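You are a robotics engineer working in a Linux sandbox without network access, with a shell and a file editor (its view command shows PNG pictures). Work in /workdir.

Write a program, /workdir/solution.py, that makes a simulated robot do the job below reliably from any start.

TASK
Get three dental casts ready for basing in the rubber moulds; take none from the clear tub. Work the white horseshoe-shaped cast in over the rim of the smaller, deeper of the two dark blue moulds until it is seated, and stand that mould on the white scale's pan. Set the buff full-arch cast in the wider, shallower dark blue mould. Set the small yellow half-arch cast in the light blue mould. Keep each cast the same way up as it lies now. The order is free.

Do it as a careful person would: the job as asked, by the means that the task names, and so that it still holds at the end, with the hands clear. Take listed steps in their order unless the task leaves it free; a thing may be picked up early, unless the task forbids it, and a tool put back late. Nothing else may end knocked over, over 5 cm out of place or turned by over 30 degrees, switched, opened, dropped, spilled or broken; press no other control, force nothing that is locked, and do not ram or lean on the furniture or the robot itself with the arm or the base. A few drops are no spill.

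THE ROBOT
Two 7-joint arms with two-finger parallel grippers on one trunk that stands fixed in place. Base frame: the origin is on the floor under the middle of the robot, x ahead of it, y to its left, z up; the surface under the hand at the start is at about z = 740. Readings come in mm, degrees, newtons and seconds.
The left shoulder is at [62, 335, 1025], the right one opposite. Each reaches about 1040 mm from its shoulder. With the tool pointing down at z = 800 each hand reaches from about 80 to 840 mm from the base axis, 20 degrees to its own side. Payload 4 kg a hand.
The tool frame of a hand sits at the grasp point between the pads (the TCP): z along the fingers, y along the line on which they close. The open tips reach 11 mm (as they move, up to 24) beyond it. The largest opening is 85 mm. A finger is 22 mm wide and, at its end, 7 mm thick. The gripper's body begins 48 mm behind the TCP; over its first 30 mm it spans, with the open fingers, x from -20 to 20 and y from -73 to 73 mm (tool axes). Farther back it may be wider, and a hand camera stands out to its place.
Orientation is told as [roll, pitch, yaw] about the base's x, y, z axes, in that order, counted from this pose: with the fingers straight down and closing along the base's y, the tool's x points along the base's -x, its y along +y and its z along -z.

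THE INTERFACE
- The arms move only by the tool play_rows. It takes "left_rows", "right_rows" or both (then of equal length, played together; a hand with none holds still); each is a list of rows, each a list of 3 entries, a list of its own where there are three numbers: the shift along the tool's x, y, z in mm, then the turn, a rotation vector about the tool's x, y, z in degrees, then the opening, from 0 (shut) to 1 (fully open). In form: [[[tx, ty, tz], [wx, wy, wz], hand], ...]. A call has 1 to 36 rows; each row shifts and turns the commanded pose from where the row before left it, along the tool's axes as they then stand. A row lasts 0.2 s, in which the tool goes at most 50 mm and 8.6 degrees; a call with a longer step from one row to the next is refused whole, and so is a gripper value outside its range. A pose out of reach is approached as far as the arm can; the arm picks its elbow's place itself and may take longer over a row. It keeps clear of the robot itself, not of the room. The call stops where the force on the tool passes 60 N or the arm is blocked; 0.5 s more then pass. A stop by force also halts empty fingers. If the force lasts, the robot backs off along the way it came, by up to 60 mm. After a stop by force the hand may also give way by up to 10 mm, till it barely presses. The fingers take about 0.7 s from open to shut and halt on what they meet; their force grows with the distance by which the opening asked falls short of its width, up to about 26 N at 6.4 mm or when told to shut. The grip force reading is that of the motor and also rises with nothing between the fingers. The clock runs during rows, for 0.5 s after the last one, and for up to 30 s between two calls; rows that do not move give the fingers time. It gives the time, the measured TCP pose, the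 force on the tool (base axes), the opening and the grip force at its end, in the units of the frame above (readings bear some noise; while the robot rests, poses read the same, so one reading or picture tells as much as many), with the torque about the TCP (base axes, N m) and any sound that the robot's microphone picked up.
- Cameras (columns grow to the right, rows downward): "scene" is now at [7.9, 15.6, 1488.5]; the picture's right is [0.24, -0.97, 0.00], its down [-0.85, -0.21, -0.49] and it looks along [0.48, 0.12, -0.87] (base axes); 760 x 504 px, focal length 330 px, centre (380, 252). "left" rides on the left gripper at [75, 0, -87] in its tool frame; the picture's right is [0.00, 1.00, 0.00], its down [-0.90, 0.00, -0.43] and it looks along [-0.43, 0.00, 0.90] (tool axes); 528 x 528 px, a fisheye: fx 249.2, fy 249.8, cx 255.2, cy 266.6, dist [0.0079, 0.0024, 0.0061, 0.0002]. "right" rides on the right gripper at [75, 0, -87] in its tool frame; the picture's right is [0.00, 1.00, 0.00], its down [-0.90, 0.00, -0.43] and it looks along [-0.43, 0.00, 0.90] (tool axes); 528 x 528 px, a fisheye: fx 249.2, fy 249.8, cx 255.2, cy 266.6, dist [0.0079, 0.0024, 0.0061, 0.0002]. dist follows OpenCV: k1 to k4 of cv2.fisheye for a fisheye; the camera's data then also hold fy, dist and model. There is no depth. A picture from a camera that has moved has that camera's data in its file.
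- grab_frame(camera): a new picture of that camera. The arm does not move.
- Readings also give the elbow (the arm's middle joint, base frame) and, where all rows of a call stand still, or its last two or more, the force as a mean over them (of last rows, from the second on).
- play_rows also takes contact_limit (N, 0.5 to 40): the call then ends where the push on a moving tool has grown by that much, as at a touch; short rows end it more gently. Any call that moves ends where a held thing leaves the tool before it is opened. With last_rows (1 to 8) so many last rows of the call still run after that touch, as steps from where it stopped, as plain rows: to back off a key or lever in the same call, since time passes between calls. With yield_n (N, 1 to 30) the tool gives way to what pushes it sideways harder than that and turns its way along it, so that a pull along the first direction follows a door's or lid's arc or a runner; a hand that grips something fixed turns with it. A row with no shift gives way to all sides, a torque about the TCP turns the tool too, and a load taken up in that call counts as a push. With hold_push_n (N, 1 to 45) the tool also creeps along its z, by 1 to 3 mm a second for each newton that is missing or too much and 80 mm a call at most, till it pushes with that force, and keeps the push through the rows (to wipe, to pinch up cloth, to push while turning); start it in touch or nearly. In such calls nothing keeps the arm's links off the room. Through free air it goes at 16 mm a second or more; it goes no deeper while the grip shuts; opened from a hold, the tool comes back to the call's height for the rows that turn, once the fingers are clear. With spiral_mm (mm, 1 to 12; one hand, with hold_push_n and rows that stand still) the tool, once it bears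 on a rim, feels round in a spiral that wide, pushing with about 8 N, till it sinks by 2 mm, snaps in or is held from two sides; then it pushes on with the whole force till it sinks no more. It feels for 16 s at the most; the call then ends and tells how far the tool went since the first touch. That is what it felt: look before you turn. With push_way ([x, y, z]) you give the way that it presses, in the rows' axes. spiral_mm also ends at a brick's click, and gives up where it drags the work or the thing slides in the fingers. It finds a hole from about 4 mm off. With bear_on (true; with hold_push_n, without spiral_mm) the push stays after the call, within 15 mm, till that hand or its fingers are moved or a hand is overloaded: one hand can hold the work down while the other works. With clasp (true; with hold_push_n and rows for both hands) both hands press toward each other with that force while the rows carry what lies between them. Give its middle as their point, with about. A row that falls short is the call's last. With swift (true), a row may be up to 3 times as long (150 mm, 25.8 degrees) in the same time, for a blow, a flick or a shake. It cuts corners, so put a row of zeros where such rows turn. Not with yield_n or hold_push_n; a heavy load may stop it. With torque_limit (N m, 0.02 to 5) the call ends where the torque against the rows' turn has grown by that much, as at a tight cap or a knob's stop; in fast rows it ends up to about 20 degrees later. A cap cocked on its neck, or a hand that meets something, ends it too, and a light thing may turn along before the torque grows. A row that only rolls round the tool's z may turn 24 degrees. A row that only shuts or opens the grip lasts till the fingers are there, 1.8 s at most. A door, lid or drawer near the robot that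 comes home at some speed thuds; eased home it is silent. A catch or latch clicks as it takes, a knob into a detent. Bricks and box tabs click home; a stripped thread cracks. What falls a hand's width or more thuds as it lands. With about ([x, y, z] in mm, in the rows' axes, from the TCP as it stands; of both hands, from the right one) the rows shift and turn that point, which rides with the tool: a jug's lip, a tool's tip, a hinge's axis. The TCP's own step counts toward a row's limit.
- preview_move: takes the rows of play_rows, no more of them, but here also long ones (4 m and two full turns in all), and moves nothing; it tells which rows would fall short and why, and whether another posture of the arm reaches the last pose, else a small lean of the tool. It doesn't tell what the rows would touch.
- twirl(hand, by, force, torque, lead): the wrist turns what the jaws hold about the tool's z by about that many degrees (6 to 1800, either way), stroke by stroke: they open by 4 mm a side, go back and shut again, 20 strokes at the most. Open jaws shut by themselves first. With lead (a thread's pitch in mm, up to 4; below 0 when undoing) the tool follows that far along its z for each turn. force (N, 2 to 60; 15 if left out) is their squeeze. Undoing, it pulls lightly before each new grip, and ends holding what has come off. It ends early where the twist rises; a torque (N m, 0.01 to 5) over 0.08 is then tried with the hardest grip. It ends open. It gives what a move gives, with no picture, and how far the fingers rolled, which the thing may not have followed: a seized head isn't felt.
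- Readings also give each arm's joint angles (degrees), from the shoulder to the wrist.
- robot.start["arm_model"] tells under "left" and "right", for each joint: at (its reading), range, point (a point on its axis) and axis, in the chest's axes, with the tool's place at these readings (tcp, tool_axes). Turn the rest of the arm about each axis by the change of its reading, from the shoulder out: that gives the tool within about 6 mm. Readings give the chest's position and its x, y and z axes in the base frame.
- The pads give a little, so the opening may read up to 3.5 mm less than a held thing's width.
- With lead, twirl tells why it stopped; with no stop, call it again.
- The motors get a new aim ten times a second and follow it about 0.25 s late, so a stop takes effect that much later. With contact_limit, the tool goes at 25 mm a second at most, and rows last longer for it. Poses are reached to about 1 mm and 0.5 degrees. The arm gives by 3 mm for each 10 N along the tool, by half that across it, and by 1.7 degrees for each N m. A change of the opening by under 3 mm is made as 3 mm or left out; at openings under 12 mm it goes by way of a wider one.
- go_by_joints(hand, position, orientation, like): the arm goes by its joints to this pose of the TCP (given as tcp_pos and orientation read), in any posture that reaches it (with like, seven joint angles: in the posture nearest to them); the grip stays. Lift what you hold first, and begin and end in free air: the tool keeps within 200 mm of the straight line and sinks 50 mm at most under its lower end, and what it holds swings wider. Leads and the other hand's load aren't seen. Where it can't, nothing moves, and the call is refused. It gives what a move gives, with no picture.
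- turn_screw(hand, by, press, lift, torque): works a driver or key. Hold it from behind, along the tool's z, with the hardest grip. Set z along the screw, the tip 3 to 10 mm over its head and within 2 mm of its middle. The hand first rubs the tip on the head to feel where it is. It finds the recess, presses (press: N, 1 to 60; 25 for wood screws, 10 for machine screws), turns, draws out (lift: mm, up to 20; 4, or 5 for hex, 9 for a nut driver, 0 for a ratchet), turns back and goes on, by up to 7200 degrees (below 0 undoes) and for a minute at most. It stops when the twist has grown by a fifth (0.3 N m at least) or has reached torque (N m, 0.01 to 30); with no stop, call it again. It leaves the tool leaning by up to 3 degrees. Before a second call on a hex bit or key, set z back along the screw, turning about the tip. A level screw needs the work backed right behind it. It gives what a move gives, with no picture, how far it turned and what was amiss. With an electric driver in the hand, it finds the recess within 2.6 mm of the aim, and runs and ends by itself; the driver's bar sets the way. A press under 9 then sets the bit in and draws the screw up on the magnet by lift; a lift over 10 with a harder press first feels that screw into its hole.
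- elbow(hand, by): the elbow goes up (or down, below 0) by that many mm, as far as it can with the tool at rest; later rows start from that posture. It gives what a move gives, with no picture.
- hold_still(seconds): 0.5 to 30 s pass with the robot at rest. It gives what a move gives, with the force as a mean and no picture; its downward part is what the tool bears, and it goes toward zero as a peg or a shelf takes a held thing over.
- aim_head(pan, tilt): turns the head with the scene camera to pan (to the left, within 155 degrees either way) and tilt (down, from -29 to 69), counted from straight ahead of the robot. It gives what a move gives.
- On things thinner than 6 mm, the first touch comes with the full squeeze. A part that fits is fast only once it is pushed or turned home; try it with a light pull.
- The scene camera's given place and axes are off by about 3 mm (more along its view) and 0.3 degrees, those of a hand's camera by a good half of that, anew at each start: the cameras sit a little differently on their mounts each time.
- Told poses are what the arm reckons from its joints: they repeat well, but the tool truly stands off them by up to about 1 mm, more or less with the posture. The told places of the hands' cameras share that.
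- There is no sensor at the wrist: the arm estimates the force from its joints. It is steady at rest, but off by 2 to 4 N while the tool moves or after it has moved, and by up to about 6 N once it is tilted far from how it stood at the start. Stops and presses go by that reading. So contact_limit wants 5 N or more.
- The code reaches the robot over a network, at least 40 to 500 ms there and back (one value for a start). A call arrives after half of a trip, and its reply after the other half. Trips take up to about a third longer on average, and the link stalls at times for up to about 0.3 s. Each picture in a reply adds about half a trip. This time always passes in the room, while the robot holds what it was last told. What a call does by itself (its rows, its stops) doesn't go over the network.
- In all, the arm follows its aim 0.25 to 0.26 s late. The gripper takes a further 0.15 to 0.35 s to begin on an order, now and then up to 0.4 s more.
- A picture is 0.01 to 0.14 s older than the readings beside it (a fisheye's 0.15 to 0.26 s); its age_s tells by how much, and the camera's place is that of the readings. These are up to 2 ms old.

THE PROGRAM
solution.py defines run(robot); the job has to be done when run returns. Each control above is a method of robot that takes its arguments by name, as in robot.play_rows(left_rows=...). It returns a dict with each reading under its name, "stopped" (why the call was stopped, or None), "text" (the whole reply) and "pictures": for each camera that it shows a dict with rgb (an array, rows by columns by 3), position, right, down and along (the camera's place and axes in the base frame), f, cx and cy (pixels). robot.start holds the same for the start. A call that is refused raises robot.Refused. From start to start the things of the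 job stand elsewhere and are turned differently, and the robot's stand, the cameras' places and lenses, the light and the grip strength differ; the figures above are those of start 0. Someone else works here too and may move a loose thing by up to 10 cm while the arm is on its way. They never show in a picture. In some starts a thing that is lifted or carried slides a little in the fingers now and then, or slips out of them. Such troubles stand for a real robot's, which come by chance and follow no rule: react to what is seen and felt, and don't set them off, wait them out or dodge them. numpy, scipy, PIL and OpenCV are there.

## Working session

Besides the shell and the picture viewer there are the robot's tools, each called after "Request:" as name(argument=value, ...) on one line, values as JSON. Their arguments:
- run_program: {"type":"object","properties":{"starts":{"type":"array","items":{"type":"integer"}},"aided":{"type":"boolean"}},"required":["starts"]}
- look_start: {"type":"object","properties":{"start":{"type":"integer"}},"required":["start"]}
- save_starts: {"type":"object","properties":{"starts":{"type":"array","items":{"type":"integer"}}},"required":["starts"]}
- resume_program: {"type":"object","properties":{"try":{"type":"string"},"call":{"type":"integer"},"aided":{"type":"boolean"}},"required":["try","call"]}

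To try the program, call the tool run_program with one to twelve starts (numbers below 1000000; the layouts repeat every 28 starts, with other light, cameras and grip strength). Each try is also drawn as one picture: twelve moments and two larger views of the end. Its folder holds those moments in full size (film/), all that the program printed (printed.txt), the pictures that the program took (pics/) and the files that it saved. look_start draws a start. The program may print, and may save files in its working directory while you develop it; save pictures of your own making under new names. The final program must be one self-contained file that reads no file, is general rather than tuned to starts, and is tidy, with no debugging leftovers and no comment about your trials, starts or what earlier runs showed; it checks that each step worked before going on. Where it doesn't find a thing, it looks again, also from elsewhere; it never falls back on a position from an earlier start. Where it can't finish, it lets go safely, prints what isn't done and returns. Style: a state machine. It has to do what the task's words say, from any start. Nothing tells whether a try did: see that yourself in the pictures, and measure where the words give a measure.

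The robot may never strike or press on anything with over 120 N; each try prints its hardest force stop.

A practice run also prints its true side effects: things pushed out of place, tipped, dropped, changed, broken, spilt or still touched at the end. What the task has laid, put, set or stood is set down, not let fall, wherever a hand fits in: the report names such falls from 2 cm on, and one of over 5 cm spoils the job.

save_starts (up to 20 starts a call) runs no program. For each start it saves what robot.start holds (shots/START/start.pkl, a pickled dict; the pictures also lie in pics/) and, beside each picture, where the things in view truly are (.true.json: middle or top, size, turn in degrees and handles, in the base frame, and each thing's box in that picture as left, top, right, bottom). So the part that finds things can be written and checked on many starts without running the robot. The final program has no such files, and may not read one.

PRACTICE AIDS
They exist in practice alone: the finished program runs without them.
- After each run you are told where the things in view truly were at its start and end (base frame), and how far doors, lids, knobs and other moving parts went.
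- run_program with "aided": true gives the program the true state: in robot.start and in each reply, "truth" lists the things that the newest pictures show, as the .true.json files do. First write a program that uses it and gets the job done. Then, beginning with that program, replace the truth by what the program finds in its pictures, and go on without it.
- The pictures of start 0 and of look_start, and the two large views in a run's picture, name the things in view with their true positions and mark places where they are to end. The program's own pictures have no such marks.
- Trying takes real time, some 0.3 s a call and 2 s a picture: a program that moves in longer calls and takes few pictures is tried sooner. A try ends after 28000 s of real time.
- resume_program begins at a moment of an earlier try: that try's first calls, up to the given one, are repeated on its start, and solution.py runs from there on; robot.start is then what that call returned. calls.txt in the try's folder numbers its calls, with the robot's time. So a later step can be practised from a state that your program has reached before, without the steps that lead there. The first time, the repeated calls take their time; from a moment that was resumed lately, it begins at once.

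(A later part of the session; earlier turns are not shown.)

```bash
cd /workdir && wc -l src/*.py dev/hook.py && cat src/a_geom.py src/b_models.py
```

```text
   87 src/a_geom.py
  128 src/b_models.py
  165 src/c_vision.py
  237 src/d_bench.py
  133 src/e_arm.py
  134 src/f_plan.py
  312 src/g_job.py
   63 dev/hook.py
 1259 total
"""Sets three dental casts in their rubber moulds and stands the deep mould on the scale.

Lengths are in mm and angles in degrees, in the robot's base frame.
A thing's pose is [x, y, z of its foot, yaw]; a hand's pose is [x, y, z of the TCP, heading, tilt].
"""
import copy
import functools
import itertools
from collections import Counter, namedtuple

import cv2
import numpy as np
from scipy.spatial.transform import Rotation

BENCH = 740.0
UP = np.array([0.0, 0.0, 1.0])


# ---------------------------------------------------------------- geometry

def wrap(angle):
    return (angle + 180.0) % 360.0 - 180.0


def unit(angle):
    return np.array([np.cos(np.radians(angle)), np.sin(np.radians(angle))])


def turn(points, angle):
    c, s = unit(angle)
    return np.asarray(points, float) @ np.array([[c, s], [-s, c]])


def bearing(vector):
    return np.degrees(np.arctan2(vector[1], vector[0]))


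def gap(a, b):
    return float(np.hypot(a[0] - b[0], a[1] - b[1]))


def compose(frame, local):
    """The pose that `local` has when it is told in `frame`."""
    return np.array([*(frame[:2] + turn(local[:2], frame[3])), frame[2] + local[2], wrap(frame[3] + local[3])])


def relative(frame, pose):
    """`pose` as told in `frame`."""
    return np.array([*turn(pose[:2] - frame[:2], -frame[3]), pose[2] - frame[2], wrap(pose[3] - frame[3])])


def raised(pose, by):
    pose = np.array(pose, float)
    pose[2] += by
    return pose


def at_height(points, z):
    return np.c_[np.asarray(points, float), np.full(len(points), float(z))]


def circle(x, y, radius, n=12):
    return np.array([x, y]) + radius * unit(np.arange(n) * 360.0 / n).T


def tool_axes(heading, tilt):
    """Tool axes as columns. The camera is on the side of `heading`; `tilt` leans the fingers that way."""
    (ch, sh), (ct, st) = unit(heading), unit(tilt)
    return np.array([[ch * ct, sh, ch * st], [sh * ct, -ch, sh * st], [st, 0.0, -ct]])


def tip_reach(opening):
    """How far the finger tips stand out beyond the TCP at this opening."""
    return np.sqrt(57.15 ** 2 - (opening / 2 - 5) ** 2) - 32.15


def project(pic, points):
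    d = np.asarray(points, float) - np.asarray(pic['position'])
    x, y, z = (d @ np.asarray(pic[axis]) for axis in ('right', 'down', 'along'))
    if pic.get('model') == 'fisheye':
        r = np.hypot(x, y) + 1e-9
        theta = np.arctan2(r, z)
        scale = theta * np.polyval([*pic['dist'][::-1], 1.0], theta ** 2) / r
    else:
        scale = 1.0 / np.maximum(z, 1e-3)
    return np.stack([pic['f'] * scale * x + pic['cx'], pic.get('fy', pic['f']) * scale * y + pic['cy']], -1)


# ---------------------------------------------------------------- the things of the job

class Shape:
    """A thing as convex parts in its own frame (z up from its foot), each drawn in one shade from -1 to 1."""

    def __init__(self, name, cue, outline, height, parts, least_score, floor=0.0, rim=0.0):
        self.name, self.cue, self.height, self.least_score = name, cue, height, least_score
        self.floor, self.rim = floor, rim
        self.outline = np.array(outline, float)
        self.points = np.vstack([points for points, _ in parts])
        self.radius = float(np.linalg.norm(self.points[:, :2], axis=1).max())
        ends = np.cumsum([len(points) for points, _ in parts])
        self.parts = [(slice(end - len(points), end), shade) for end, (points, shade) in zip(ends, parts)]

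    def placed(self, pose, points=None):
        points = self.points if points is None else points
        return np.c_[turn(points[:, :2], pose[3]), points[:, 2]] + pose[:3]

    def hull(self, pose):
        return self.placed(pose, prism(self.outline, 0, self.height))


def prism(outline, low, high, taper=1.0):
    return np.vstack([at_height(np.array(outline) * taper, low), at_height(outline, high)])


def mirrored(half):
    half = np.array(half, float)
    return np.vstack([half, half[::-1] * [-1, 1]])


def dark_mould(name, half_rim, floor, height):
    rim = mirrored(half_rim)
    return Shape(name, 'blue', rim, height, [(prism(rim, 0, height, 0.925), 1)], 0.3, floor, height)


def light_mould():
    rim = np.array([(-45.5, 22.5), (-14.5, 34), (43, 7.5), (26, -30), (3, -33.5), (-37, -18)])
    parts = [(prism(rim, 0, 17, 0.94), 1)]
    along = unit(bearing(rim[2] - rim[1]))
    for middle, z, radius in ((48.5, 19, 15), (7, 18.5, 7)):
        disc = circle(middle, z, radius)
        ear = np.c_[rim[1] + disc[:, :1] * along, disc[:, 1]]
        parts.append((np.vstack([ear, ear + [*turn(3 * along, -90), 0]]), 1))
    return Shape('light blue mould', 'blue', rim, 33, parts, 0.3, 6, 17)


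def buff_cast():
    foot = np.array([(-12, 28.5), (2.5, 27), (16, 18.5), (25.5, 1), (30, -18.5), (27, -28.5), (22.5, -29.5),
                     (16, -24.5), (7.5, -14), (-6.5, -20), (-14.5, -23.5), (-25.5, -18.5), (-30.5, -6), (-29, 8),
                     (-20.5, 21.5)])
    teeth = [(-20, -11, 24, 4.8), (-18.5, -3.5, 24.5, 4.8), (-17, 3.5, 24.5, 3.9), (-15, 8.5, 25, 3.4),
             (-10.5, 14, 25.5, 3), (-6.5, 15.5, 27, 2.5), (14.5, 7, 25.5, 3.5), (18, 2, 25.5, 3),
             (20.5, -4, 24.5, 3.4), (22.5, -9.5, 24.5, 3.4), (24, -17, 23.5, 4.8), (26, -24.5, 24.5, 4.3)]
    parts = [(prism(foot[i], 0, 7), 1) for i in ([0, 1, 2, 3, 8, 12, 13, 14], [3, 4, 5, 6, 7, 8], [8, 9, 10, 11, 12])]
    parts += [(prism(circle(x, y, r, 8), 6, z), 1) for x, y, z, r in teeth]
    parts.append((np.vstack([prism(circle(x, y, 3, 8), 6, 17) for x, y in ((-6.5, 16.5), (4, 17), (14, 8))]), 1))
    return Shape('buff cast', 'yellow', foot, 28, parts, 0.25)


def yellow_cast():
    foot = np.array([(2, 32), (12, 26.5), (14, 17), (12.5, 0), (16, -24.5), (11, -31.5), (-1, -28.5), (-10, -18.5),
                     (-14.5, -9), (-17, 5.5), (-10.5, 24)])
    parts = [(prism(foot[i], 0, 10.5), 1) for i in ([0, 1, 2, 3, 9, 10], [3, 4, 5, 6, 7, 8, 9])]
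    teeth = [(-6, 16.5, 20, 4.5), (-9, 1, 20.5, 4), (-6, -14.5, 21, 3)]
    parts.append((np.vstack([prism(circle(x, y, r, 8), 10, z) for x, y, z, r in teeth]), 1))
    return Shape('yellow cast', 'yellow', foot, 22, parts, 0.25)


def white_cast():
    """White on a white bench, so drawn by its shading: dark flanks, a bright base and bright crowns."""
    outer = mirrored([(31, 26), (32, 11.5), (29, -3.5), (23.5, -14), (12, -25.5)])
    inner = mirrored([(19, 28.5), (16.5, 16.5), (13, 5), (9.5, -1.5), (7, -5)])
    teeth = [(-25, 14.5, 22, 5.8), (-23.6, 4, 22, 5.8), (-18.6, -3.7, 22, 3), (-13, -16.7, 22.5, 3),
             (-7.6, -20, 23, 2.3), (25.5, 15, 21.5, 5.8), (23.7, 4.7, 21.5, 5.8), (20, -3.3, 21, 3.4),
             (16.5, -9.4, 21, 3.4), (14, -15.7, 23.5, 3), (8.2, -19, 23, 2.3), (3.2, -21.3, 23.5, 2.3)]
    across = (outer - inner) / np.linalg.norm(outer - inner, axis=1)[:, None]
    ends = np.zeros_like(outer)
    ends[[0, -1], 1] = 3

    def band(a, b, low, high, shade):
        return [(prism(np.vstack([a[i:i + 2], b[i:i + 2]]), low, high), shade) for i in range(len(a) - 1)]

    parts = band(outer + 4 * across + ends, inner - 4 * across + ends, 0, 6.5, -0.7)
    parts += band(outer, inner, 8.5, 8.5, 0.85) + band(outer - 5.5 * across, inner + 4 * across, 14.5, 14.5, 0.15)
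    parts += [(prism(circle(x, y, r, 8), z - 5, z - 2), -0.5) for x, y, z, r in teeth]
    parts += [(at_height(circle(x, y, r - 1, 8), z), 0.85) for x, y, z, r in teeth]
    return Shape('white cast', 'relief', np.vstack([outer + 2 * across, inner[::-1]]), 24, parts, 0.17)


def scale():
    """Known by its display, which is the origin, and its tare button."""
    display = [(-30, -12), (30, -12), (30, 12), (-30, 12)]
    parts = [(at_height(display, 18), 0.8), (at_height(circle(55, 0, 9), 19), 1)]
    return Shape('scale', 'ink', [(-85, -24), (85, -24), (85, 196), (-85, 196)], 18, parts, 0.2, 18, 18)


WHITE, BUFF, YELLOW, LIGHT, SCALE = white_cast(), buff_cast(), yellow_cast(), light_mould(), scale()
DEEP = dark_mould('deep mould', [(25.5, 37.5), (38, 30.5), (41, -2), (24, -28), (0, -37)], 3, 28)
WIDE = dark_mould('wide mould', [(30, 44), (45, 36), (48, -2.5), (29, -33), (0, -44)], 6, 20)

MOULDS, CASTS = (LIGHT, WIDE, DEEP), (BUFF, YELLOW, WHITE)

# A hold: the point between the pads, the direction of closing, the heights of the finger tips and of the
# contact over the thing's foot, the thing's width there, the opening to come in with, and a cost for choosing it.
Hold = namedtuple('Hold', 'x y direction low touch width opening cost')
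HOLDS = {
    WHITE: [Hold(0, 12, 0, 14, 19, 61, 80, 0), Hold(0, -16, 90, 3, 8, 32, 50, 2)],
    BUFF: [Hold(-2, -5, 5, 13, 20, 54, 76, 0), Hold(-4, -1, 22, 13, 20, 54, 76, 0.3),
           Hold(-4.5, 1, 60, 3, 7, 54, 74, 1), Hold(-11, 2, 84, 3, 7, 52, 72, 2)],
    YELLOW: [Hold(-1, 2, 0, 6, 9, 33, 52, 0)],
    DEEP: [Hold(0, 0, 90, 10, 25, 74.5, 85, 0)],
}
PRESSES = [Hold(0, 4, 0, 22, 22, 42, 42, 0), Hold(3, -20, 0, 23.5, 23.5, 12, 12, 0)]

# A task: what goes onto what, the seats (x, y, yaw, cost) at which it fits in the target's frame, and how far
# from the nearest seat it may end.
Task = namedtuple('Task', 'thing target seats tolerance')
TASKS = [
    Task(YELLOW, LIGHT, [(-4.5, -1, 69, 0), (-3.5, 2, -130, 3)], 7),
    Task(BUFF, WIDE, [(0.5, 4, -170, 0), (-4, -0.5, 170, 0.5), (2.5, 3.5, -150, 0.5), (3, 2, -130, 1), (6, 3, -110, 1),
                      (7, 3, -90, 1), (-4, 5.5, 0, 1), (-4, 7.5, 30, 0.5), (-4, 7, 45, 0.5), (-3, 6, 70, 0.3),
                      (0, 2, 90, 0.5)], 10),
    Task(WHITE, DEEP, [(0, 1.8, 0, 0)], 7),
    Task(DEEP, SCALE, [(0, 104, yaw, 0) for yaw in range(-180, 180, 15)], 25),
]
```

```bash
cd /workdir && cat src/c_vision.py
```

```text
# ---------------------------------------------------------------- seeing

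def hand_boxes(opening):
    """The fingers and the palm as boxes in the tool frame: (x, y, z) ranges."""
    tip, half = tip_reach(opening), opening / 2
    boxes = []
    for side in (1, -1):
        boxes += [((-11, 11), (side * half, side * (half + 7)), (tip - 12, tip)),
                  ((-11, 11), (side * half, side * (half + 14)), (tip - 38, tip - 12)),
                  ((-20, 20), (side * (half - 4), side * (half + 31)), (tip - 70, tip - 42))]
    return boxes + [((-22, 22), (-50, 50), (-78, -58))]


def box_points(box, pitch):
    axes = [np.linspace(a, b, int(abs(b - a) / pitch) + 2) for a, b in box]
    return np.stack(np.meshgrid(*axes), -1).reshape(-1, 3)


class Photo:
    """A picture with the mask of what is neither the robot's own hand nor outside the lens."""

    def __init__(self, pic, arm=None):
        self.pic = pic
        self.eye = np.array(pic['position'], float)
        self.rgb = pic['rgb'].astype(np.float32)
        self.clear = np.zeros(self.rgb.shape[:2], np.uint8)
        if arm is None:
            self.clear[3:-3, 3:-3] = 255
            return
        cv2.circle(self.clear, (round(pic['cx']), round(pic['cy'])), round(1.12 * pic['f']), 255, -1)
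        self.clear[round(pic['cy'] + 0.56 * pic['f']):] = 0
        for box in hand_boxes(arm.width):
            corners = project(pic, arm.tcp + box_points(box, 12) @ arm.axes.T)
            cv2.fillConvexPoly(self.clear, cv2.convexHull(corners.round().astype(np.int32)), 0)
        self.clear = cv2.erode(self.clear, np.ones((7, 7), np.uint8))

    def without(self, points):
        """The same photo with the solid that these points span masked out."""
        photo = copy.copy(self)
        photo.clear = self.clear.copy()
        hull = cv2.convexHull(project(self.pic, points).round().astype(np.int32))
        cv2.fillConvexPoly(photo.clear, hull, 0)
        cv2.polylines(photo.clear, [hull], True, 0, 9)
        return photo


class Patch:
    """A square of a photo, resampled as it falls on a level plane: columns along x, rows along y."""

    def __init__(self, photo, middle, z, half, density):
        self.eye, self.z, self.density = photo.eye, z, density
        self.size = int(2 * half * density)
        self.corner = np.array(middle[:2], float) - half
        x, y = np.meshgrid(*(c + np.arange(self.size) / density for c in self.corner))
        uv = project(photo.pic, np.stack([x, y, np.full_like(x, z)], -1)).astype(np.float32)
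        self.rgb = cv2.remap(photo.rgb, uv, None, cv2.INTER_CUBIC).clip(1, 255)
        self.clear = cv2.remap(photo.clear, uv, None, cv2.INTER_NEAREST).astype(np.float32) / 255
        depth = self.eye[2] - z
        spread = (x - self.eye[0]) ** 2 + (y - self.eye[1]) ** 2 + depth ** 2
        self.weight = (self.clear * photo.pic['f'] * depth / spread).astype(np.float32)

    def blur(self, image, mm):
        return cv2.GaussianBlur(image, (0, 0), mm * self.density)

    def mean(self, image, mm):
        """The local mean over the clear pixels."""
        return self.blur(image * self.clear, mm) / (self.blur(self.clear, mm) + 1e-4)

    def cue(self, kind):
        """How much each pixel speaks for a blue, yellow or printed thing, or for a raised detail: -1 to 1."""
        light = np.log(self.rgb.mean(2))
        if kind == 'relief':
            return np.tanh((self.mean(light, 0.5) - self.mean(light, 2.5)) / 0.06)
        if kind == 'ink':
            paper = cv2.morphologyEx(self.mean(light, 1.5), cv2.MORPH_CLOSE, np.ones((int(40 * self.density),) * 2))
            return np.clip((paper - self.mean(light, 0.7) - 0.11) / 0.07, -1, 1)
        r, g, b = cv2.split(self.blur(self.rgb, 0.5))
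        blue, yellow = (b - r) / (b + r + 10), (g - b) / (g + b + 10)
        grey = (np.abs(blue) < 0.2) & (self.clear > 0)
        if grey.sum() < 50:
            grey = np.ones_like(grey)
        if kind == 'blue':
            return np.clip((blue - np.median(blue[grey]) - 0.15) / 0.1, -1, 1)
        return np.clip((yellow - np.median(yellow[grey]) - 0.06) / 0.05, -1, 1)

    def pixels(self, points):
        ray = points - self.eye
        spot = self.eye[:2] + ray[:, :2] * ((self.z - self.eye[2]) / ray[:, 2])[:, None]
        return (spot - self.corner) * self.density

    def draw(self, shape, pose):
        """The shape at pose (x, y, z of its foot, yaw) as this patch would show it."""
        pixels = (16 * self.pixels(shape.placed(pose))).round().astype(np.int32)
        image = np.full((self.size, self.size), 128, np.uint8)
        for part, shade in shape.parts:
            cv2.fillConvexPoly(image, cv2.convexHull(pixels[part]), int(128 + 127 * shade), cv2.LINE_AA, 4)
        return image.astype(np.float32) - 128

    def edges(self, image):
        return image - self.blur(image, 3.0)


def climb(merit, start, steps, halvings=3):
    """Pattern search for the greatest merit."""
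    best, value = np.array(start, float), merit(start)
    for scale_down in range(halvings + 1):
        for _ in range(12):
            before = value
            for move in np.diag(steps)[np.nonzero(steps)] / 2 ** scale_down:
                for trial in (best + move, best - move):
                    trial_value = merit(trial)
                    if trial_value > value:
                        best, value = trial, trial_value
                        break
            if value == before:
                break
    return best


def locate(shape, photos, guess, shift, swing=180.0, density=1.0, free_height=False):
    """Fits the shape within `shift` mm and `swing` degrees of the guess. Gives its pose and a score up to 1."""
    guess = np.array(guess, float)
    margin = int(shift * density)
    half = shape.radius + 0.6 * shape.height + 8 + shift
    patches = [Patch(photo, guess, guess[2] + 0.6 * shape.height, half, density) for photo in photos]
    patches.sort(key=lambda patch: -patch.weight.mean())
    patches = [patch for patch in patches[:3] if patch.weight.mean() > 0.4 * patches[0].weight.mean()]
    if not patches:
        return guess, 0.0
    cues = [patch.cue(shape.cue) for patch in patches]
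    cues = [(cue - patch.mean(cue, 8.0)) * patch.weight for patch, cue in zip(patches, cues)]
    fields = [patch.edges(cue) for patch, cue in zip(patches, cues)]

    def merit(pose):
        return sum(float(np.vdot(patch.draw(shape, pose), field)) for patch, field in zip(patches, fields))

    def score(pose):
        drawn = [patch.edges(patch.draw(shape, pose)) for patch in patches]
        found = sum(float(np.vdot(image, cue)) for image, cue in zip(drawn, cues))
        seen = sum(float(np.vdot(np.abs(image), patch.weight)) for image, patch in zip(drawn, patches))
        whole = max(float(np.abs(image).sum() * patch.weight.max()) for image, patch in zip(drawn, patches))
        return found / max(seen, 0.4 * whole, 1e-6)

    starts = []
    core = np.s_[margin:patches[0].size - margin]
    for yaw in guess[3] + np.arange(-swing, swing + 1, min(7.5, 350 / shape.radius)):
        pose = np.array([*guess[:3], yaw])
        match = sum(cv2.matchTemplate(field, patch.draw(shape, pose)[core, core], cv2.TM_CCORR)
                    for patch, field in zip(patches, fields))
        _, value, _, where = cv2.minMaxLoc(match)
        pose[:2] += (np.array(where) - margin) / density
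        starts.append((value, pose))
    starts.sort(key=lambda start: -start[0])
    rivals = [pose for _, pose in starts if abs(wrap(pose[3] - starts[0][1][3])) > 25][:1]
    fits = [climb(merit, pose, [1.0, 1.0, 0.0, 3.0]) for pose in [starts[0][1]] + rivals]
    pose = max(fits, key=merit)
    if free_height:
        ray = (pose[:3] + [0, 0, 0.6 * shape.height] - patches[0].eye)
        ray = np.append(ray / ray[2], 0.0)
        fits = [climb(merit, pose + dz * ray, [0.5, 0.5, 0.0, 1.0], 1) for dz in np.arange(-10, 4.1, 2)]
        pose = max(fits, key=lambda fit: merit(fit) * (1 - ((fit[2] - guess[2]) / 40) ** 2))
    pose[3] = wrap(pose[3])
    return pose, score(pose)
```

```bash
cd /workdir && cat src/d_bench.py src/e_arm.py
```

```text
class Chart:
    """Several photos fused into one plan of the bench, to pick out places worth a closer comparison."""

    MIDDLE, HALF, DENSITY = (640.0, 120.0), 520.0, 0.5

    def __init__(self, photos, z, strip=slice(None)):
        self.patches = [Patch(photo, self.MIDDLE, z, self.HALF, self.DENSITY) for photo in photos]
        self.on_bench = np.zeros_like(self.patches[0].clear)
        self.on_bench[:, strip] = 1
        self.grid = self.patches[0]
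        self.blue = self.fuse(lambda patch: patch.cue('blue').clip(0, 1))
        self.yellow = self.fuse(lambda patch: patch.cue('yellow').clip(0, 1))
        self.light = self.fuse(self.brightness)

    @classmethod
    def cells(cls, points):
        """The (column, row) of the plan for each point."""
        cells = (np.asarray(points)[..., :2] - cls.MIDDLE + cls.HALF) * cls.DENSITY
        return cells.round().astype(np.int32).clip(0, int(2 * cls.HALF * cls.DENSITY) - 1)

    def fuse(self, measure):
        weights = [patch.weight ** 2 for patch in self.patches]
        return sum(measure(patch) * w for patch, w in zip(self.patches, weights)) / (sum(weights) + 1e-3)

    @staticmethod
    def brightness(patch):
        light = patch.rgb.mean(2)
        return light / np.percentile(light[patch.weight >= 0.3 * patch.weight.max()], 65)

    @staticmethod
    def corners(patch):
        """Strong where the shading changes in every direction, as on teeth, and not along lines."""
        light = np.log(patch.rgb.mean(2))
        light = np.clip(patch.mean(light, 1.5) - patch.mean(light, 6), -0.15, 0.15)
        return np.sqrt(cv2.cornerMinEigenVal(light, 9).clip(0))

    @staticmethod
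    def green(patch):
        r, g, b = cv2.split(patch.blur(patch.rgb, 2))
        tint = np.log(g / np.sqrt(r * b))
        return (tint - patch.mean(tint, 40)).clip(0, 0.06) * patch.cue('ink').clip(0, 1)

    def peaks(self, field, spread, floor, count):
        field, found = self.grid.blur((field * self.on_bench).astype(np.float32), spread), []
        while len(found) < count:
            _, value, _, where = cv2.minMaxLoc(field)
            if value <= floor:
                break
            found.append(self.grid.corner + np.array(where) / self.DENSITY)
            cv2.circle(field, where, int(45 * self.DENSITY), 0, -1)
        return found

    def spots(self, shape):
        if shape.cue == 'blue':
            return self.peaks(self.blue, 20, 0.15, 10)
        if shape.cue == 'yellow':
            return self.peaks(self.yellow, 14, 0.2, 10)
        marked = np.maximum(np.maximum(self.yellow, self.blue), self.light < 0.5)
        plain = 1 - cv2.dilate(marked.astype(np.float32), np.ones((5, 5)))
        if shape is SCALE:
            return self.peaks(self.fuse(self.green) * plain, 14, 0.001, 6)
        return self.peaks(self.fuse(self.corners) * plain, 16, 0.0, 10)


class Terrain:
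    """Heights over the bench, also widened by two margins, and the cost of running points into them."""

    MARGINS = ((0, 40.0), (6, 6.0), (14, 1.5))
    LAMP_EDGE = (270.0, 765.0, 1133.0)  # the bench lamp overhangs left of this y, beyond this x at this height

    def __init__(self, heights):
        discs = [cv2.getStructuringElement(cv2.MORPH_ELLIPSE, (2 * int(mm * Chart.DENSITY) + 1,) * 2)
                 for mm, _ in self.MARGINS]
        self.layers = np.dstack([cv2.dilate(heights, disc) for disc in discs]) + BENCH
        self.weights = np.array([weight for _, weight in self.MARGINS])

    def clash(self, points):
        columns, rows = Chart.cells(points).T
        depth = np.clip((self.layers[rows, columns] - points[:, 2:] + 2) / 10, 0, 1)
        depth[self.layers[rows, columns] <= BENCH] = 0
        y, x, z = self.LAMP_EDGE
        lamp = (points[:, 1] > y) & (points[:, 0] > x + 0.74 * np.maximum(z - points[:, 2], 0)) & (points[:, 2] > 985)
        return float(self.weights @ (depth.max(0) + 0.02 * depth.sum(0))) + 40.0 * lamp.any()


class Room:
    """What is known of the bench: the poses of the job's things and the clutter around them."""

    TUB_RADIUS, TUB_HEIGHT = 88.0, 70.0

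    def __init__(self):
        self.poses = {}
        self.ruled_out = []
        self.tub = self.clutter = self.strip = None

    def study(self, photos):
        """Finds the clutter, and every thing of the job that the photos show."""
        self.strip = self.find_strip(Chart(photos, BENCH))
        self.tub = self.find_tub(Chart(photos, BENCH + 40, self.strip))
        self.clutter = self.carve(photos)
        self.clutter[:, :self.strip.start + 3] = 0
        self.clutter[:, self.strip.stop:] = 1000
        if self.tub is not None:
            cv2.circle(self.clutter, Chart.cells(self.tub).tolist(), int(self.TUB_RADIUS * Chart.DENSITY),
                       self.TUB_HEIGHT, -1)
        chart, known = Chart(photos, BENCH + 15, self.strip), self.poses
        self.poses = {}
        for group in ((SCALE,), MOULDS, CASTS):
            fits = [(score / shape.least_score, shape, pose) for shape in group
                    for pose, score in self.candidates(shape, photos, chart, known.get(shape))]
            for _, shape, pose in sorted(fits, key=lambda fit: -fit[0]):
                if shape not in self.poses and self.vacant(shape, pose):
                    self.poses[shape] = pose

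    def candidates(self, shape, photos, chart, last_seen=None):
        spots = chart.spots(shape) + ([] if last_seen is None else [last_seen[:2]])
        fits = [locate(shape, photos, [*spot, self.footing(shape, spot), 0.0], 30, density=0.75)
                for spot in spots if not self.in_tub(spot)]
        return [(pose, score) for pose, score in fits if score > shape.least_score and not self.in_tub(pose)
                and not any(shape is wrong and gap(pose, where) < 20 for wrong, where in self.ruled_out)]

    def spot(self, shape, photo, guess=None):
        """Measures a thing in a close photo, wherever in it the thing now is. Tells whether it was there."""
        guess = self.poses[shape] if guess is None else guess
        pose, score = locate(shape, [photo], guess, 16, density=1.5)
        if score < 1.25 * shape.least_score:
            chart = Chart([photo], BENCH + 15, self.strip)
            fits = [fit for fit in self.candidates(shape, [photo], chart, guess) if self.vacant(shape, fit[0])]
            if not fits:
                return False
            rough = max(fits, key=lambda fit: fit[1])[0]
            pose, score = locate(shape, [photo], [*rough[:2], self.footing(shape, rough), rough[3]], 8, 10, 1.5)
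        self.shift(shape, pose)
        return True

    def shift(self, shape, pose):
        """Notes a thing's new pose; what stands in or on it goes along."""
        for rider in self.riders(shape):
            self.poses[rider] = compose(pose, relative(self.poses[shape], self.poses[rider]))
        self.poses[shape] = pose

    def riders(self, shape):
        direct = [task.thing for task in TASKS if task.target is shape and self.in_place(task)]
        return direct + [rider for thing in direct for rider in self.riders(thing)]

    def in_place(self, task):
        if task.thing not in self.poses or task.target not in self.poses:
            return False
        local = relative(self.poses[task.target], self.poses[task.thing])
        return abs(local[2] - task.target.floor) < 2 and any(
            gap(local, seat) < task.tolerance and abs(wrap(local[3] - seat[2])) < 3 * task.tolerance
            for seat in task.seats)

    def in_tub(self, point):
        return self.tub is not None and gap(point, self.tub) < self.TUB_RADIUS

    def vacant(self, shape, pose):
        group = MOULDS if shape in MOULDS else CASTS if shape in CASTS else ()
        return all(gap(pose, self.poses[other]) > 30 for other in group if other is not shape and other in self.poses)

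    def footing(self, shape, point):
        """The height at which this thing would stand at that place."""
        z = BENCH
        for base in () if shape is SCALE else (SCALE,) + (MOULDS if shape in CASTS else ()):
            if base in self.poses:
                outline = base.placed(self.poses[base], at_height(base.outline, 0))[:, :2].astype(np.float32)
                if cv2.pointPolygonTest(outline, (float(point[0]), float(point[1])), False) > 0:
                    z = max(z, self.poses[base][2] + base.floor)
        return z

    @staticmethod
    def find_tub(chart):
        """The tub is the one heap of yellow scraps with something blue among them."""
        yellow, blue = chart.grid.blur(chart.yellow, 35), chart.grid.blur(chart.blue, 35)
        heap = chart.peaks(yellow * ((blue > 0.08 * yellow) & (blue < 0.6 * yellow)), 10, 0.3, 1)
        return heap[0] if heap else None

    @staticmethod
    def find_strip(chart):
        """The plan's columns from the bench's front edge to the wall: both are long, straight steps in brightness."""
        (near, right), (middle, left), (far, _) = Chart.cells([(180, -250), (640, 420), (1080, 0)])
        light = cv2.medianBlur(np.log(chart.light[right:left] + 0.05).astype(np.float32), 5)
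        rise = np.median(light[:, 6:] - light[:, :-6], axis=0)
        return slice(near + 3 + int(rise[near:middle].argmax()), middle + 3 + int(rise[middle:far].argmin()))

    @staticmethod
    def carve(photos):
        """A cell counts as filled up to the height at which all photos still show something dark and not blue."""
        heights = np.zeros((int(Chart.HALF * Chart.DENSITY),) * 2, np.float32)
        grounded = None
        for z in (18, 30, 42, 54, 66, 80, 95, 115, 135):
            dark, seen = 0.0, 0.0
            for photo in photos:
                patch = Patch(photo, Chart.MIDDLE, BENCH + z - 7, Chart.HALF, Chart.DENSITY / 2)
                red, blue, top = patch.rgb[..., 0], patch.rgb[..., 2], patch.rgb.max(2)
                around = cv2.medianBlur(top.astype(np.uint8), 45)
                dark += ((top < 0.66 * around) & (blue - red < 0.35 * blue + 6)) * patch.clear
                seen += patch.clear
            grounded = dark > 0.45 * seen if grounded is None else grounded
            heights[grounded & (dark > 0.81 * seen) & (seen >= 2)] = z
        return cv2.resize(cv2.medianBlur(heights, 3), None, fx=2, fy=2, interpolation=cv2.INTER_NEAREST)

    def heights(self, *left_out):
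        heights = self.clutter.copy()
        for shape, pose in self.poses.items():
            if shape is not SCALE:
                near = cv2.circle(np.zeros_like(heights), Chart.cells(pose).tolist(),
                                  int(shape.radius * Chart.DENSITY), 1, -1)
                heights[(near > 0) & (heights < 45)] = 0
        left_out += tuple(rider for shape in left_out if shape is not SCALE for rider in self.riders(shape))
        for shape, pose in self.poses.items():
            if shape not in left_out:
                cover = cv2.fillConvexPoly(np.zeros_like(heights), cv2.convexHull(Chart.cells(shape.hull(pose))), 1)
                heights = np.maximum(heights, cover * np.float32(pose[2] + shape.height - BENCH))
        return heights

    def terrain(self, *left_out):
        return Terrain(self.heights(*left_out))

    def free_spots(self, thing, arms, count):
        """Clear places on the bench to set a thing down for a new grip, best first."""
        bare = (self.heights(thing) == 0).astype(np.uint8)
        bare[:, :self.strip.start] = 0
        clearance = cv2.distanceTransform(bare, cv2.DIST_L2, 5) / Chart.DENSITY
        ranked = []
        for point in itertools.product(range(360, 700, 20), range(-160, 340, 20)):
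            column, row = Chart.cells(point)
            if clearance[row, column] > thing.radius + 20:
                reach = max(gap(point, arm.shoulder) for arm in arms)
                ranked.append((min(clearance[row, column], 100) - 0.25 * abs(reach - 660), point))
        spots = []
        for _, point in sorted(ranked, reverse=True):
            if all(gap(point, spot) > 70 for spot in spots):
                spots.append(point)
        return spots[:count]


# ---------------------------------------------------------------- moving

class Setback(Exception):
    """A step did not work out."""


REAR_BOXES = [((-38, 38), (-45, 45), (-150, -80)),    # the gripper's base
              ((38, 96), (-14, 14), (-114, -82)),     # the hand camera
              ((-45, 78), (-47, 47), (-190, -150)),   # the wrist's vision module
              ((-50, 50), (-50, 50), (-360, -190))]   # the wrist


@functools.lru_cache(None)
def hand_points(opening):
    return np.vstack([box_points(box, 11) for box in hand_boxes(opening)] + [box_points(box, 30) for box in REAR_BOXES])


def hand_at(pose, opening):
    """Points that fill the hand at this pose."""
    return pose[:3] + hand_points(round(opening)) @ tool_axes(*pose[3:]).T


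def excess(value, limit, unit_size):
    return (max(value - limit, 0.0) / unit_size) ** 2


class Arm:
    UPPER, FORE, HAND = 420.8, 314.4, 310.0
    LEVEL = np.diag([-1.0, 1.0, -1.0])
    FULL = 85.0

    def __init__(self, robot, side):
        self.robot, self.side = robot, side
        self.sign = 1 if side == 'left' else -1
        self.shoulder = np.array([60.0, 330.0 * self.sign, 1025.0])
        self.rest = np.array([340.0, 470.0 * self.sign, 1000.0, 26.5 * self.sign, 0.0])
        self.opening = self.FULL
        self.read(robot.start)

    def read(self, reply):
        self.tcp = np.array(reply[self.side + '_tcp_pos'], float)
        self.axes = Rotation.from_euler('xyz', reply[self.side + '_orientation'], degrees=True).as_matrix() @ self.LEVEL
        self.width = float(reply[self.side + '_grip_width'])
        self.joints = reply[self.side + '_joint angles']
        self.pose = np.array([*self.tcp, bearing(self.axes[:, 1]) + 90, np.degrees(np.arcsin(self.axes[2, 0]))])

    def strain(self, pose):
        """What this pose costs the arm with its elbow up: infinite out of reach, at a joint limit or a singularity."""
        axes = tool_axes(*pose[3:])
        wrist = pose[:3] - self.HAND * axes[:, 2] - self.shoulder
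        span = np.linalg.norm(wrist)
        if not 250 < span < 727:
            return np.inf
        lift = np.arcsin(wrist[2] / span) + np.arccos((self.UPPER ** 2 + span ** 2 - self.FORE ** 2)
                                                      / (2 * self.UPPER * span))
        out = wrist[:2] / np.hypot(*wrist[:2])
        forearm = (wrist - self.UPPER * np.array([*(np.cos(lift) * out), np.sin(lift)])) / self.FORE
        fx, fy, fz = forearm @ axes
        bend = np.degrees(np.arccos(np.clip(fz, -1, 1)))
        spin = abs(np.degrees(np.arctan2(fy, fx)))
        twist = np.degrees(np.arccos(np.clip([-out[1], out[0], 0] @ axes @ [fy, -fx, 0] / np.hypot(fx, fy), -1, 1)))
        if not 12 < bend < 112 or spin > 166 or twist > 105:
            return np.inf
        across = -self.sign * pose[1]
        return (excess(span, 695, 14) + excess(-bend, -32, 7) + excess(spin, 115, 22) + excess(twist, 55, 20)
                + excess(across, 240, 30))

    def facing(self, pose):
        """The pose with its heading counted so that the wrist never turns through its stop."""
        azimuth = bearing(pose[:2] - self.shoulder[:2])
        return np.array([*pose[:3], azimuth + wrap(pose[3] - azimuth), pose[4]])

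    def between(self, poses, mm, degrees):
        """Evenly spaced poses along straight legs, without the first."""
        steps = []
        for a, b in zip(poses, poses[1:]):
            a, b = self.facing(a), self.facing(b)
            count = int(max(np.linalg.norm(b[:3] - a[:3]) / mm, np.linalg.norm(b[3:] - a[3:]) / degrees)) + 1
            steps += list(np.linspace(a, b, count + 1)[1:])
        return steps

    def play(self, rows, **limits):
        for first in range(0, len(rows), 36):
            reply = self.robot.play_rows(**{self.side + '_rows': rows[first:first + 36]}, **limits)
            self.read(reply)
            if reply['stopped']:
                return reply['stopped']
        return None

    def still(self, count):
        return [[[0.0] * 3, [0.0] * 3, self.opening / self.FULL] for _ in range(count)]

    def rows(self, poses, step):
        rows, tcp, axes = [], self.tcp, self.axes
        for pose in self.between([self.pose, *poses], step, 7.5):
            turned = tool_axes(*pose[3:])
            rotation = Rotation.from_matrix(axes.T @ turned).as_rotvec(degrees=True)
            rows.append([((pose[:3] - tcp) @ axes).tolist(), rotation.tolist(), self.opening / self.FULL])
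            tcp, axes = pose[:3], turned
        return rows

    def go(self, *poses, step=40.0):
        """Moves through the poses in free air and comes to rest at the last."""
        stopped = self.play(self.rows(poses, step) + self.still(1))
        if stopped and self.opening > 0 and 'left the tool' in stopped:
            stopped = self.play(self.rows(poses[-1:], step) + self.still(1))
        if stopped:
            raise Setback(f'the {self.side} arm was stopped: {stopped}')
        if np.linalg.norm(self.tcp - poses[-1][:3]) > 12 or abs(wrap(self.pose[3] - poses[-1][3])) > 6:
            raise Setback(f'the {self.side} arm fell short of its goal')

    def feel(self, pose, force):
        """Moves slowly toward the pose till something pushes back. Gives how far above it the hand ended."""
        self.play(self.rows([pose], 4.0), contact_limit=force)
        return self.tcp[2] - pose[2]

    def set_opening(self, opening):
        self.opening = min(opening, self.FULL)
        self.play(self.still(2))

    def contorted(self):
        return self.joints[1] < 0 or self.joints[5] < 5 or abs(self.joints[2]) > 100 or abs(self.joints[4]) > 120

    def home(self):
        """Goes to the rest pose by the joints, which also restores the elbow-up posture."""
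        orientation = Rotation.from_matrix(tool_axes(*self.rest[3:]) @ self.LEVEL).as_euler('xyz', degrees=True)
        self.read(self.robot.go_by_joints(hand=self.side, position=self.rest[:3].tolist(),
                                          orientation=orientation.tolist(), like=[-self.rest[3], 15, 0, 100, 0, 65, 0]))

    def photo(self):
        return Photo(self.robot.grab_frame(camera=self.side)['pictures'][self.side], self)
```

```bash
cd /workdir && cat src/f_plan.py dev/hook.py dev/mk.sh
```

```text
# ---------------------------------------------------------------- planning

HOVER = 45.0
TILTS = (0, 10, 18, 25, 30, 35, 40, 45)
LONGEST_FALL = 16.0
REGRIP_COST = 5.0


class Grip:
    """How a thing sits in a hand: its pose in a level frame at the TCP that faces along the hand's heading."""

    def __init__(self, arm, thing, hold, flip, tilt):
        self.arm, self.thing, self.hold, self.tilt = arm, thing, hold, tilt
        cos, sin = unit(tilt)
        self.tip_depth = tip_reach(hold.width) * cos + 11 * sin
        height = max(hold.low - 4 * sin, 2.5) + self.tip_depth
        yaw = -(hold.direction + 90 + flip)
        self.local = np.array([*([(height - hold.touch) * sin / cos, 0] - turn(hold[:2], yaw)), -height, yaw])

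    def hand_for(self, pose):
        heading = pose[3] - self.local[3]
        return np.array([*(pose[:2] - turn(self.local[:2], heading)), pose[2] - self.local[2], heading, self.tilt])

    def thing_at(self, hand):
        return compose(hand, self.local)

    def fall(self, target):
        """How far above its seat the thing is when the finger tips have come down to the target's rim."""
        if target is None:
            return 0.0
        return max(target.rim - target.floor + 1 + self.local[2] + self.tip_depth, 0.0)

    def points(self, hand):
        return np.vstack([hand_at(hand, self.hold.width), self.thing.placed(self.thing_at(hand))])


Move = namedtuple('Move', 'cost grip target seat')


def seats_of(task, target_pose):
    return [(compose(target_pose, [x, y, task.target.floor, yaw]), cost) for x, y, yaw, cost in task.seats]


def standing_cost(arm, hand, opening, terrain, bound):
    """The cost of working at this pose and of hovering over it; infinite once it passes the bound."""
    cost = max(arm.strain(hand), arm.strain(raised(hand, HOVER)))
    if cost < bound:
        cost += max(terrain.clash(hand_at(pose, opening)) for pose in (hand, raised(hand, HOVER)))
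    return cost if cost < bound else np.inf


def best_seat(grip, target, seats, terrain, bound):
    best = Move(bound, None, target, None)
    for seat, cost in seats:
        hand = raised(grip.hand_for(seat), grip.fall(target))
        cost += standing_cost(grip.arm, hand, grip.hold.width + 10, terrain, best.cost - cost)
        if cost < best.cost:
            best = Move(cost, grip, target, seat)
    return best


def best_move(arms, thing, start, target, seats, terrains, bound, favourite=None):
    """The cheapest way for one hand to take the thing at `start` and set it on one of the seats."""
    best = Move(bound, None, target, None)
    for tilt, hold, arm, flip in itertools.product(TILTS, HOLDS[thing], arms, (0, 180)):
        cost = hold.cost + (tilt / 20) ** 2 + 0.5 * (tilt > 0) + 0.5 * (arm.sign < 0)
        if cost >= best.cost:
            continue
        grip = Grip(arm, thing, hold, flip, tilt)
        if grip.fall(target) > LONGEST_FALL:
            continue
        hand = grip.hand_for(start)
        cost += (grip.fall(target) / 10) ** 2
        if favourite is not None:
            cost += 2.0 * (arm is not favourite) + min(abs(wrap(hand[3] - favourite.pose[3])) / 20, 1.5)
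        cost += standing_cost(arm, hand, hold.opening, terrains[0], best.cost - cost)
        if cost < best.cost:
            move = best_seat(grip, target, seats, terrains[1], best.cost - cost)
            if move.grip:
                best = move._replace(cost=cost + move.cost)
    return best


def plan(room, arms, task, favourite=None):
    """The next move toward the task: straight to the target, or first by way of a clear place on the bench."""
    thing, target = task.thing, task.target
    start, seats = room.poses[thing], seats_of(task, room.poses[target])
    terrains = room.terrain(thing), room.terrain(thing, target)
    best = best_move(arms, thing, start, target, seats, terrains, 150.0, favourite)
    for moved in (thing, target) if target in HOLDS else (thing,):
        if best.cost < REGRIP_COST + 3:
            break
        around = room.terrain(moved)
        for spot, yaw in itertools.product(room.free_spots(moved, arms, 4), range(-180, 180, 30)):
            stop = np.array([*spot, BENCH, yaw])
            first = best_move(arms, moved, room.poses[moved], None, [(stop, REGRIP_COST)], (around, around),
                              best.cost, favourite)
            if first.grip:
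                then = (stop, target, seats) if moved is thing else (start, target, seats_of(task, stop))
                second = best_move(arms, thing, *then, terrains, best.cost - first.cost)
                if second.grip:
                    best = first._replace(cost=first.cost + second.cost)
    return best if best.grip else None


def route(arm, goal, terrain, grip=None):
    """Waypoints to the goal over and around the clutter: low with a load, well clear of everything without."""
    start, goal = arm.facing(arm.pose), arm.facing(goal)
    aside = turn(unit(bearing(goal - start)), 90)
    base = min(start[2], goal[2])
    ways = []
    for lift, detour in itertools.product((0, 20, 45, 70, 105), (0, 70, -70, 140, -140)):
        first, last = raised(start, max(base + lift - start[2], 0)), raised(goal, max(base + lift - goal[2], 0))
        via = (first + last) / 2 + [*(detour * aside), 0, 0, 0]
        if grip:
            ways.append((lift / 12 + abs(detour) / 70, [first, via, last, goal]))
        else:
            cost = abs(lift - min(70, 0.4 * gap(start, goal))) / 30 + abs(detour) / 50
            ways += [(cost, [first, via, last, goal]), (cost + 0.5, [first, via * [1, 1, 1, 1, 0], last, goal])]
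    best, best_cost = None, np.inf
    for cost, way in sorted(ways, key=lambda way: way[0]):
        if cost >= best_cost:
            break
        poses = arm.between([start, *way], 18, 12)
        cost += max(arm.strain(pose) for pose in poses)
        if cost < best_cost:
            cost += max(terrain.clash(grip.points(pose) if grip else hand_at(pose, arm.opening)) for pose in poses)
        if cost < best_cost:
            best, best_cost = way, cost
    if best is None:
        raise Setback(f'the {arm.side} arm has no way to its goal')
    return best



# ======== development hook
import pickle, time, sys
_TN={WHITE:'white lower cast',BUFF:'buff upper cast',YELLOW:'numbered yellow part cast',DEEP:'medium base former',WIDE:'large base former',LIGHT:'small base former',SCALE:'kitchen scale pan'}
_T={}; _LOG=[]; _out=open('log.txt','w'); _S={'t':0}
def _p(*a):
    print(*[np.round(x,1).tolist() if isinstance(x,np.ndarray) else round(float(x),2) if isinstance(x,(float,np.floating)) else x for x in a],file=_out,flush=True)
def _tp(sh):
    t=_T.get(_TN[sh])
    if t is None: return None
    return np.array([*(np.array(t['top'][:2])+turn([0,-104],t['yaw'])),740,t['yaw']]) if sh is SCALE else np.array([*t['centre'][:2],t['foot_top_z'][0],t['yaw']],float)
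def _err(sh,p):
    t=_tp(sh)
    if t is None: return ''
    e=p-t; e[3]=wrap(e[3]); return 'err %s tilt %s'%(np.round(e,1).tolist(),_T[_TN[sh]].get('tilt'))
class _R:
    def __init__(s,r): s.r=r; s.start=r.start; s.Refused=r.Refused; s.n=0
    def __getattr__(s,k):
        def f(**a):
            rep=getattr(s.r,k)(**a); s.n+=1; _S['t']=rep.get('time_s',_S['t']); _S['n']=s.n
            if k=='grab_frame':
                for t in rep.get('truth',[]): _T[t['name']]=t
            if rep.get('stopped') and 'as much as was asked' not in rep['stopped']: _p('   STOP',s.n,rep['stopped'][:90])
            return rep
        return f
_locate=locate
def locate(shape,photos,guess,shift,*a,**k):
    p,s=_locate(shape,photos,guess,shift,*a,**k)
    if shift<30:
        _p('    see',_S['n'],shape.name,'HAND' if k.get('free_height') else '',p,s,_err(shape,p))
        _LOG.append(('fit',shape.name,photos[0].pic,np.packbits(photos[0].clear>0),np.array(guess),p,s,_tp(shape),k.get('free_height')))
    return p,s
_study=Room.study
def _st(self,photos):
    _study(self,photos); _LOG.append(('survey',[(p.pic,np.packbits(p.clear>0)) for p in photos],dict(_T)))
    _p('    study',' '.join('%s:%s'%(sh.name[:4],'none' if sh not in self.poses else self.poses[sh].round().astype(int).tolist() if _tp(sh) is None else round(gap(self.poses[sh],_tp(sh)))) for sh in _TN),'tub',self.tub)
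Room.study=_st
_plan=plan
def plan(*a):
    t=time.process_time(); m=_plan(*a)
    _p('    plan',a[2].thing.name,'none' if not m else '%s: %s tilt %d dir %d cost %.1f -> %s %s cpu %.1f'%(m.grip.thing.name,m.grip.arm.side,m.grip.tilt,m.grip.hold.direction,m.cost,m.target and m.target.name,m.seat.round().tolist(),time.process_time()-t)); return m
_route=route
def route(arm,goal,terrain,grip=None):
    w=_route(arm,goal,terrain,grip); c=max(terrain.clash(grip.points(p) if grip else hand_at(p,arm.opening)) for p in arm.between([arm.pose,*w],18,12))
    if c>7 or (grip and w[1][2]>max(goal[2],arm.pose[2])+5): _p('    route clash',c,'via',w[1],'goal',goal)
    return w
_feel=Arm.feel
def _f(self,pose,force):
    r=_feel(self,pose,force); _p('    feel',force,'left',r); return r
Arm.feel=_f
def _wrap(name):
    f=getattr(Job,name)
    def g(self):
        a=self.arm
        _p(name,_S.get('n'),'t',round(_S['t']),*(('w',a.width,'j',[round(j) for j in a.joints]) if a and name in('grasp','carry','verify','recover') else ()))
        try: return f(self)
        except Exception as e: _p('  !!',repr(e)); raise
    setattr(Job,name,g)
for _n in 'survey approach grasp carry lower verify press recover finish'.split(): _wrap(_n)
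def run(robot):
    try: Job(_R(robot)).run()
    finally: pickle.dump(_LOG,open('log.pkl','wb'))
cd /workdir; cat src/[a-g]_*.py > dev/main.py
if [ "$1" = final ]; then cp dev/main.py solution.py; else cat dev/main.py dev/hook.py > solution.py; fi
python3 -m py_compile solution.py
```

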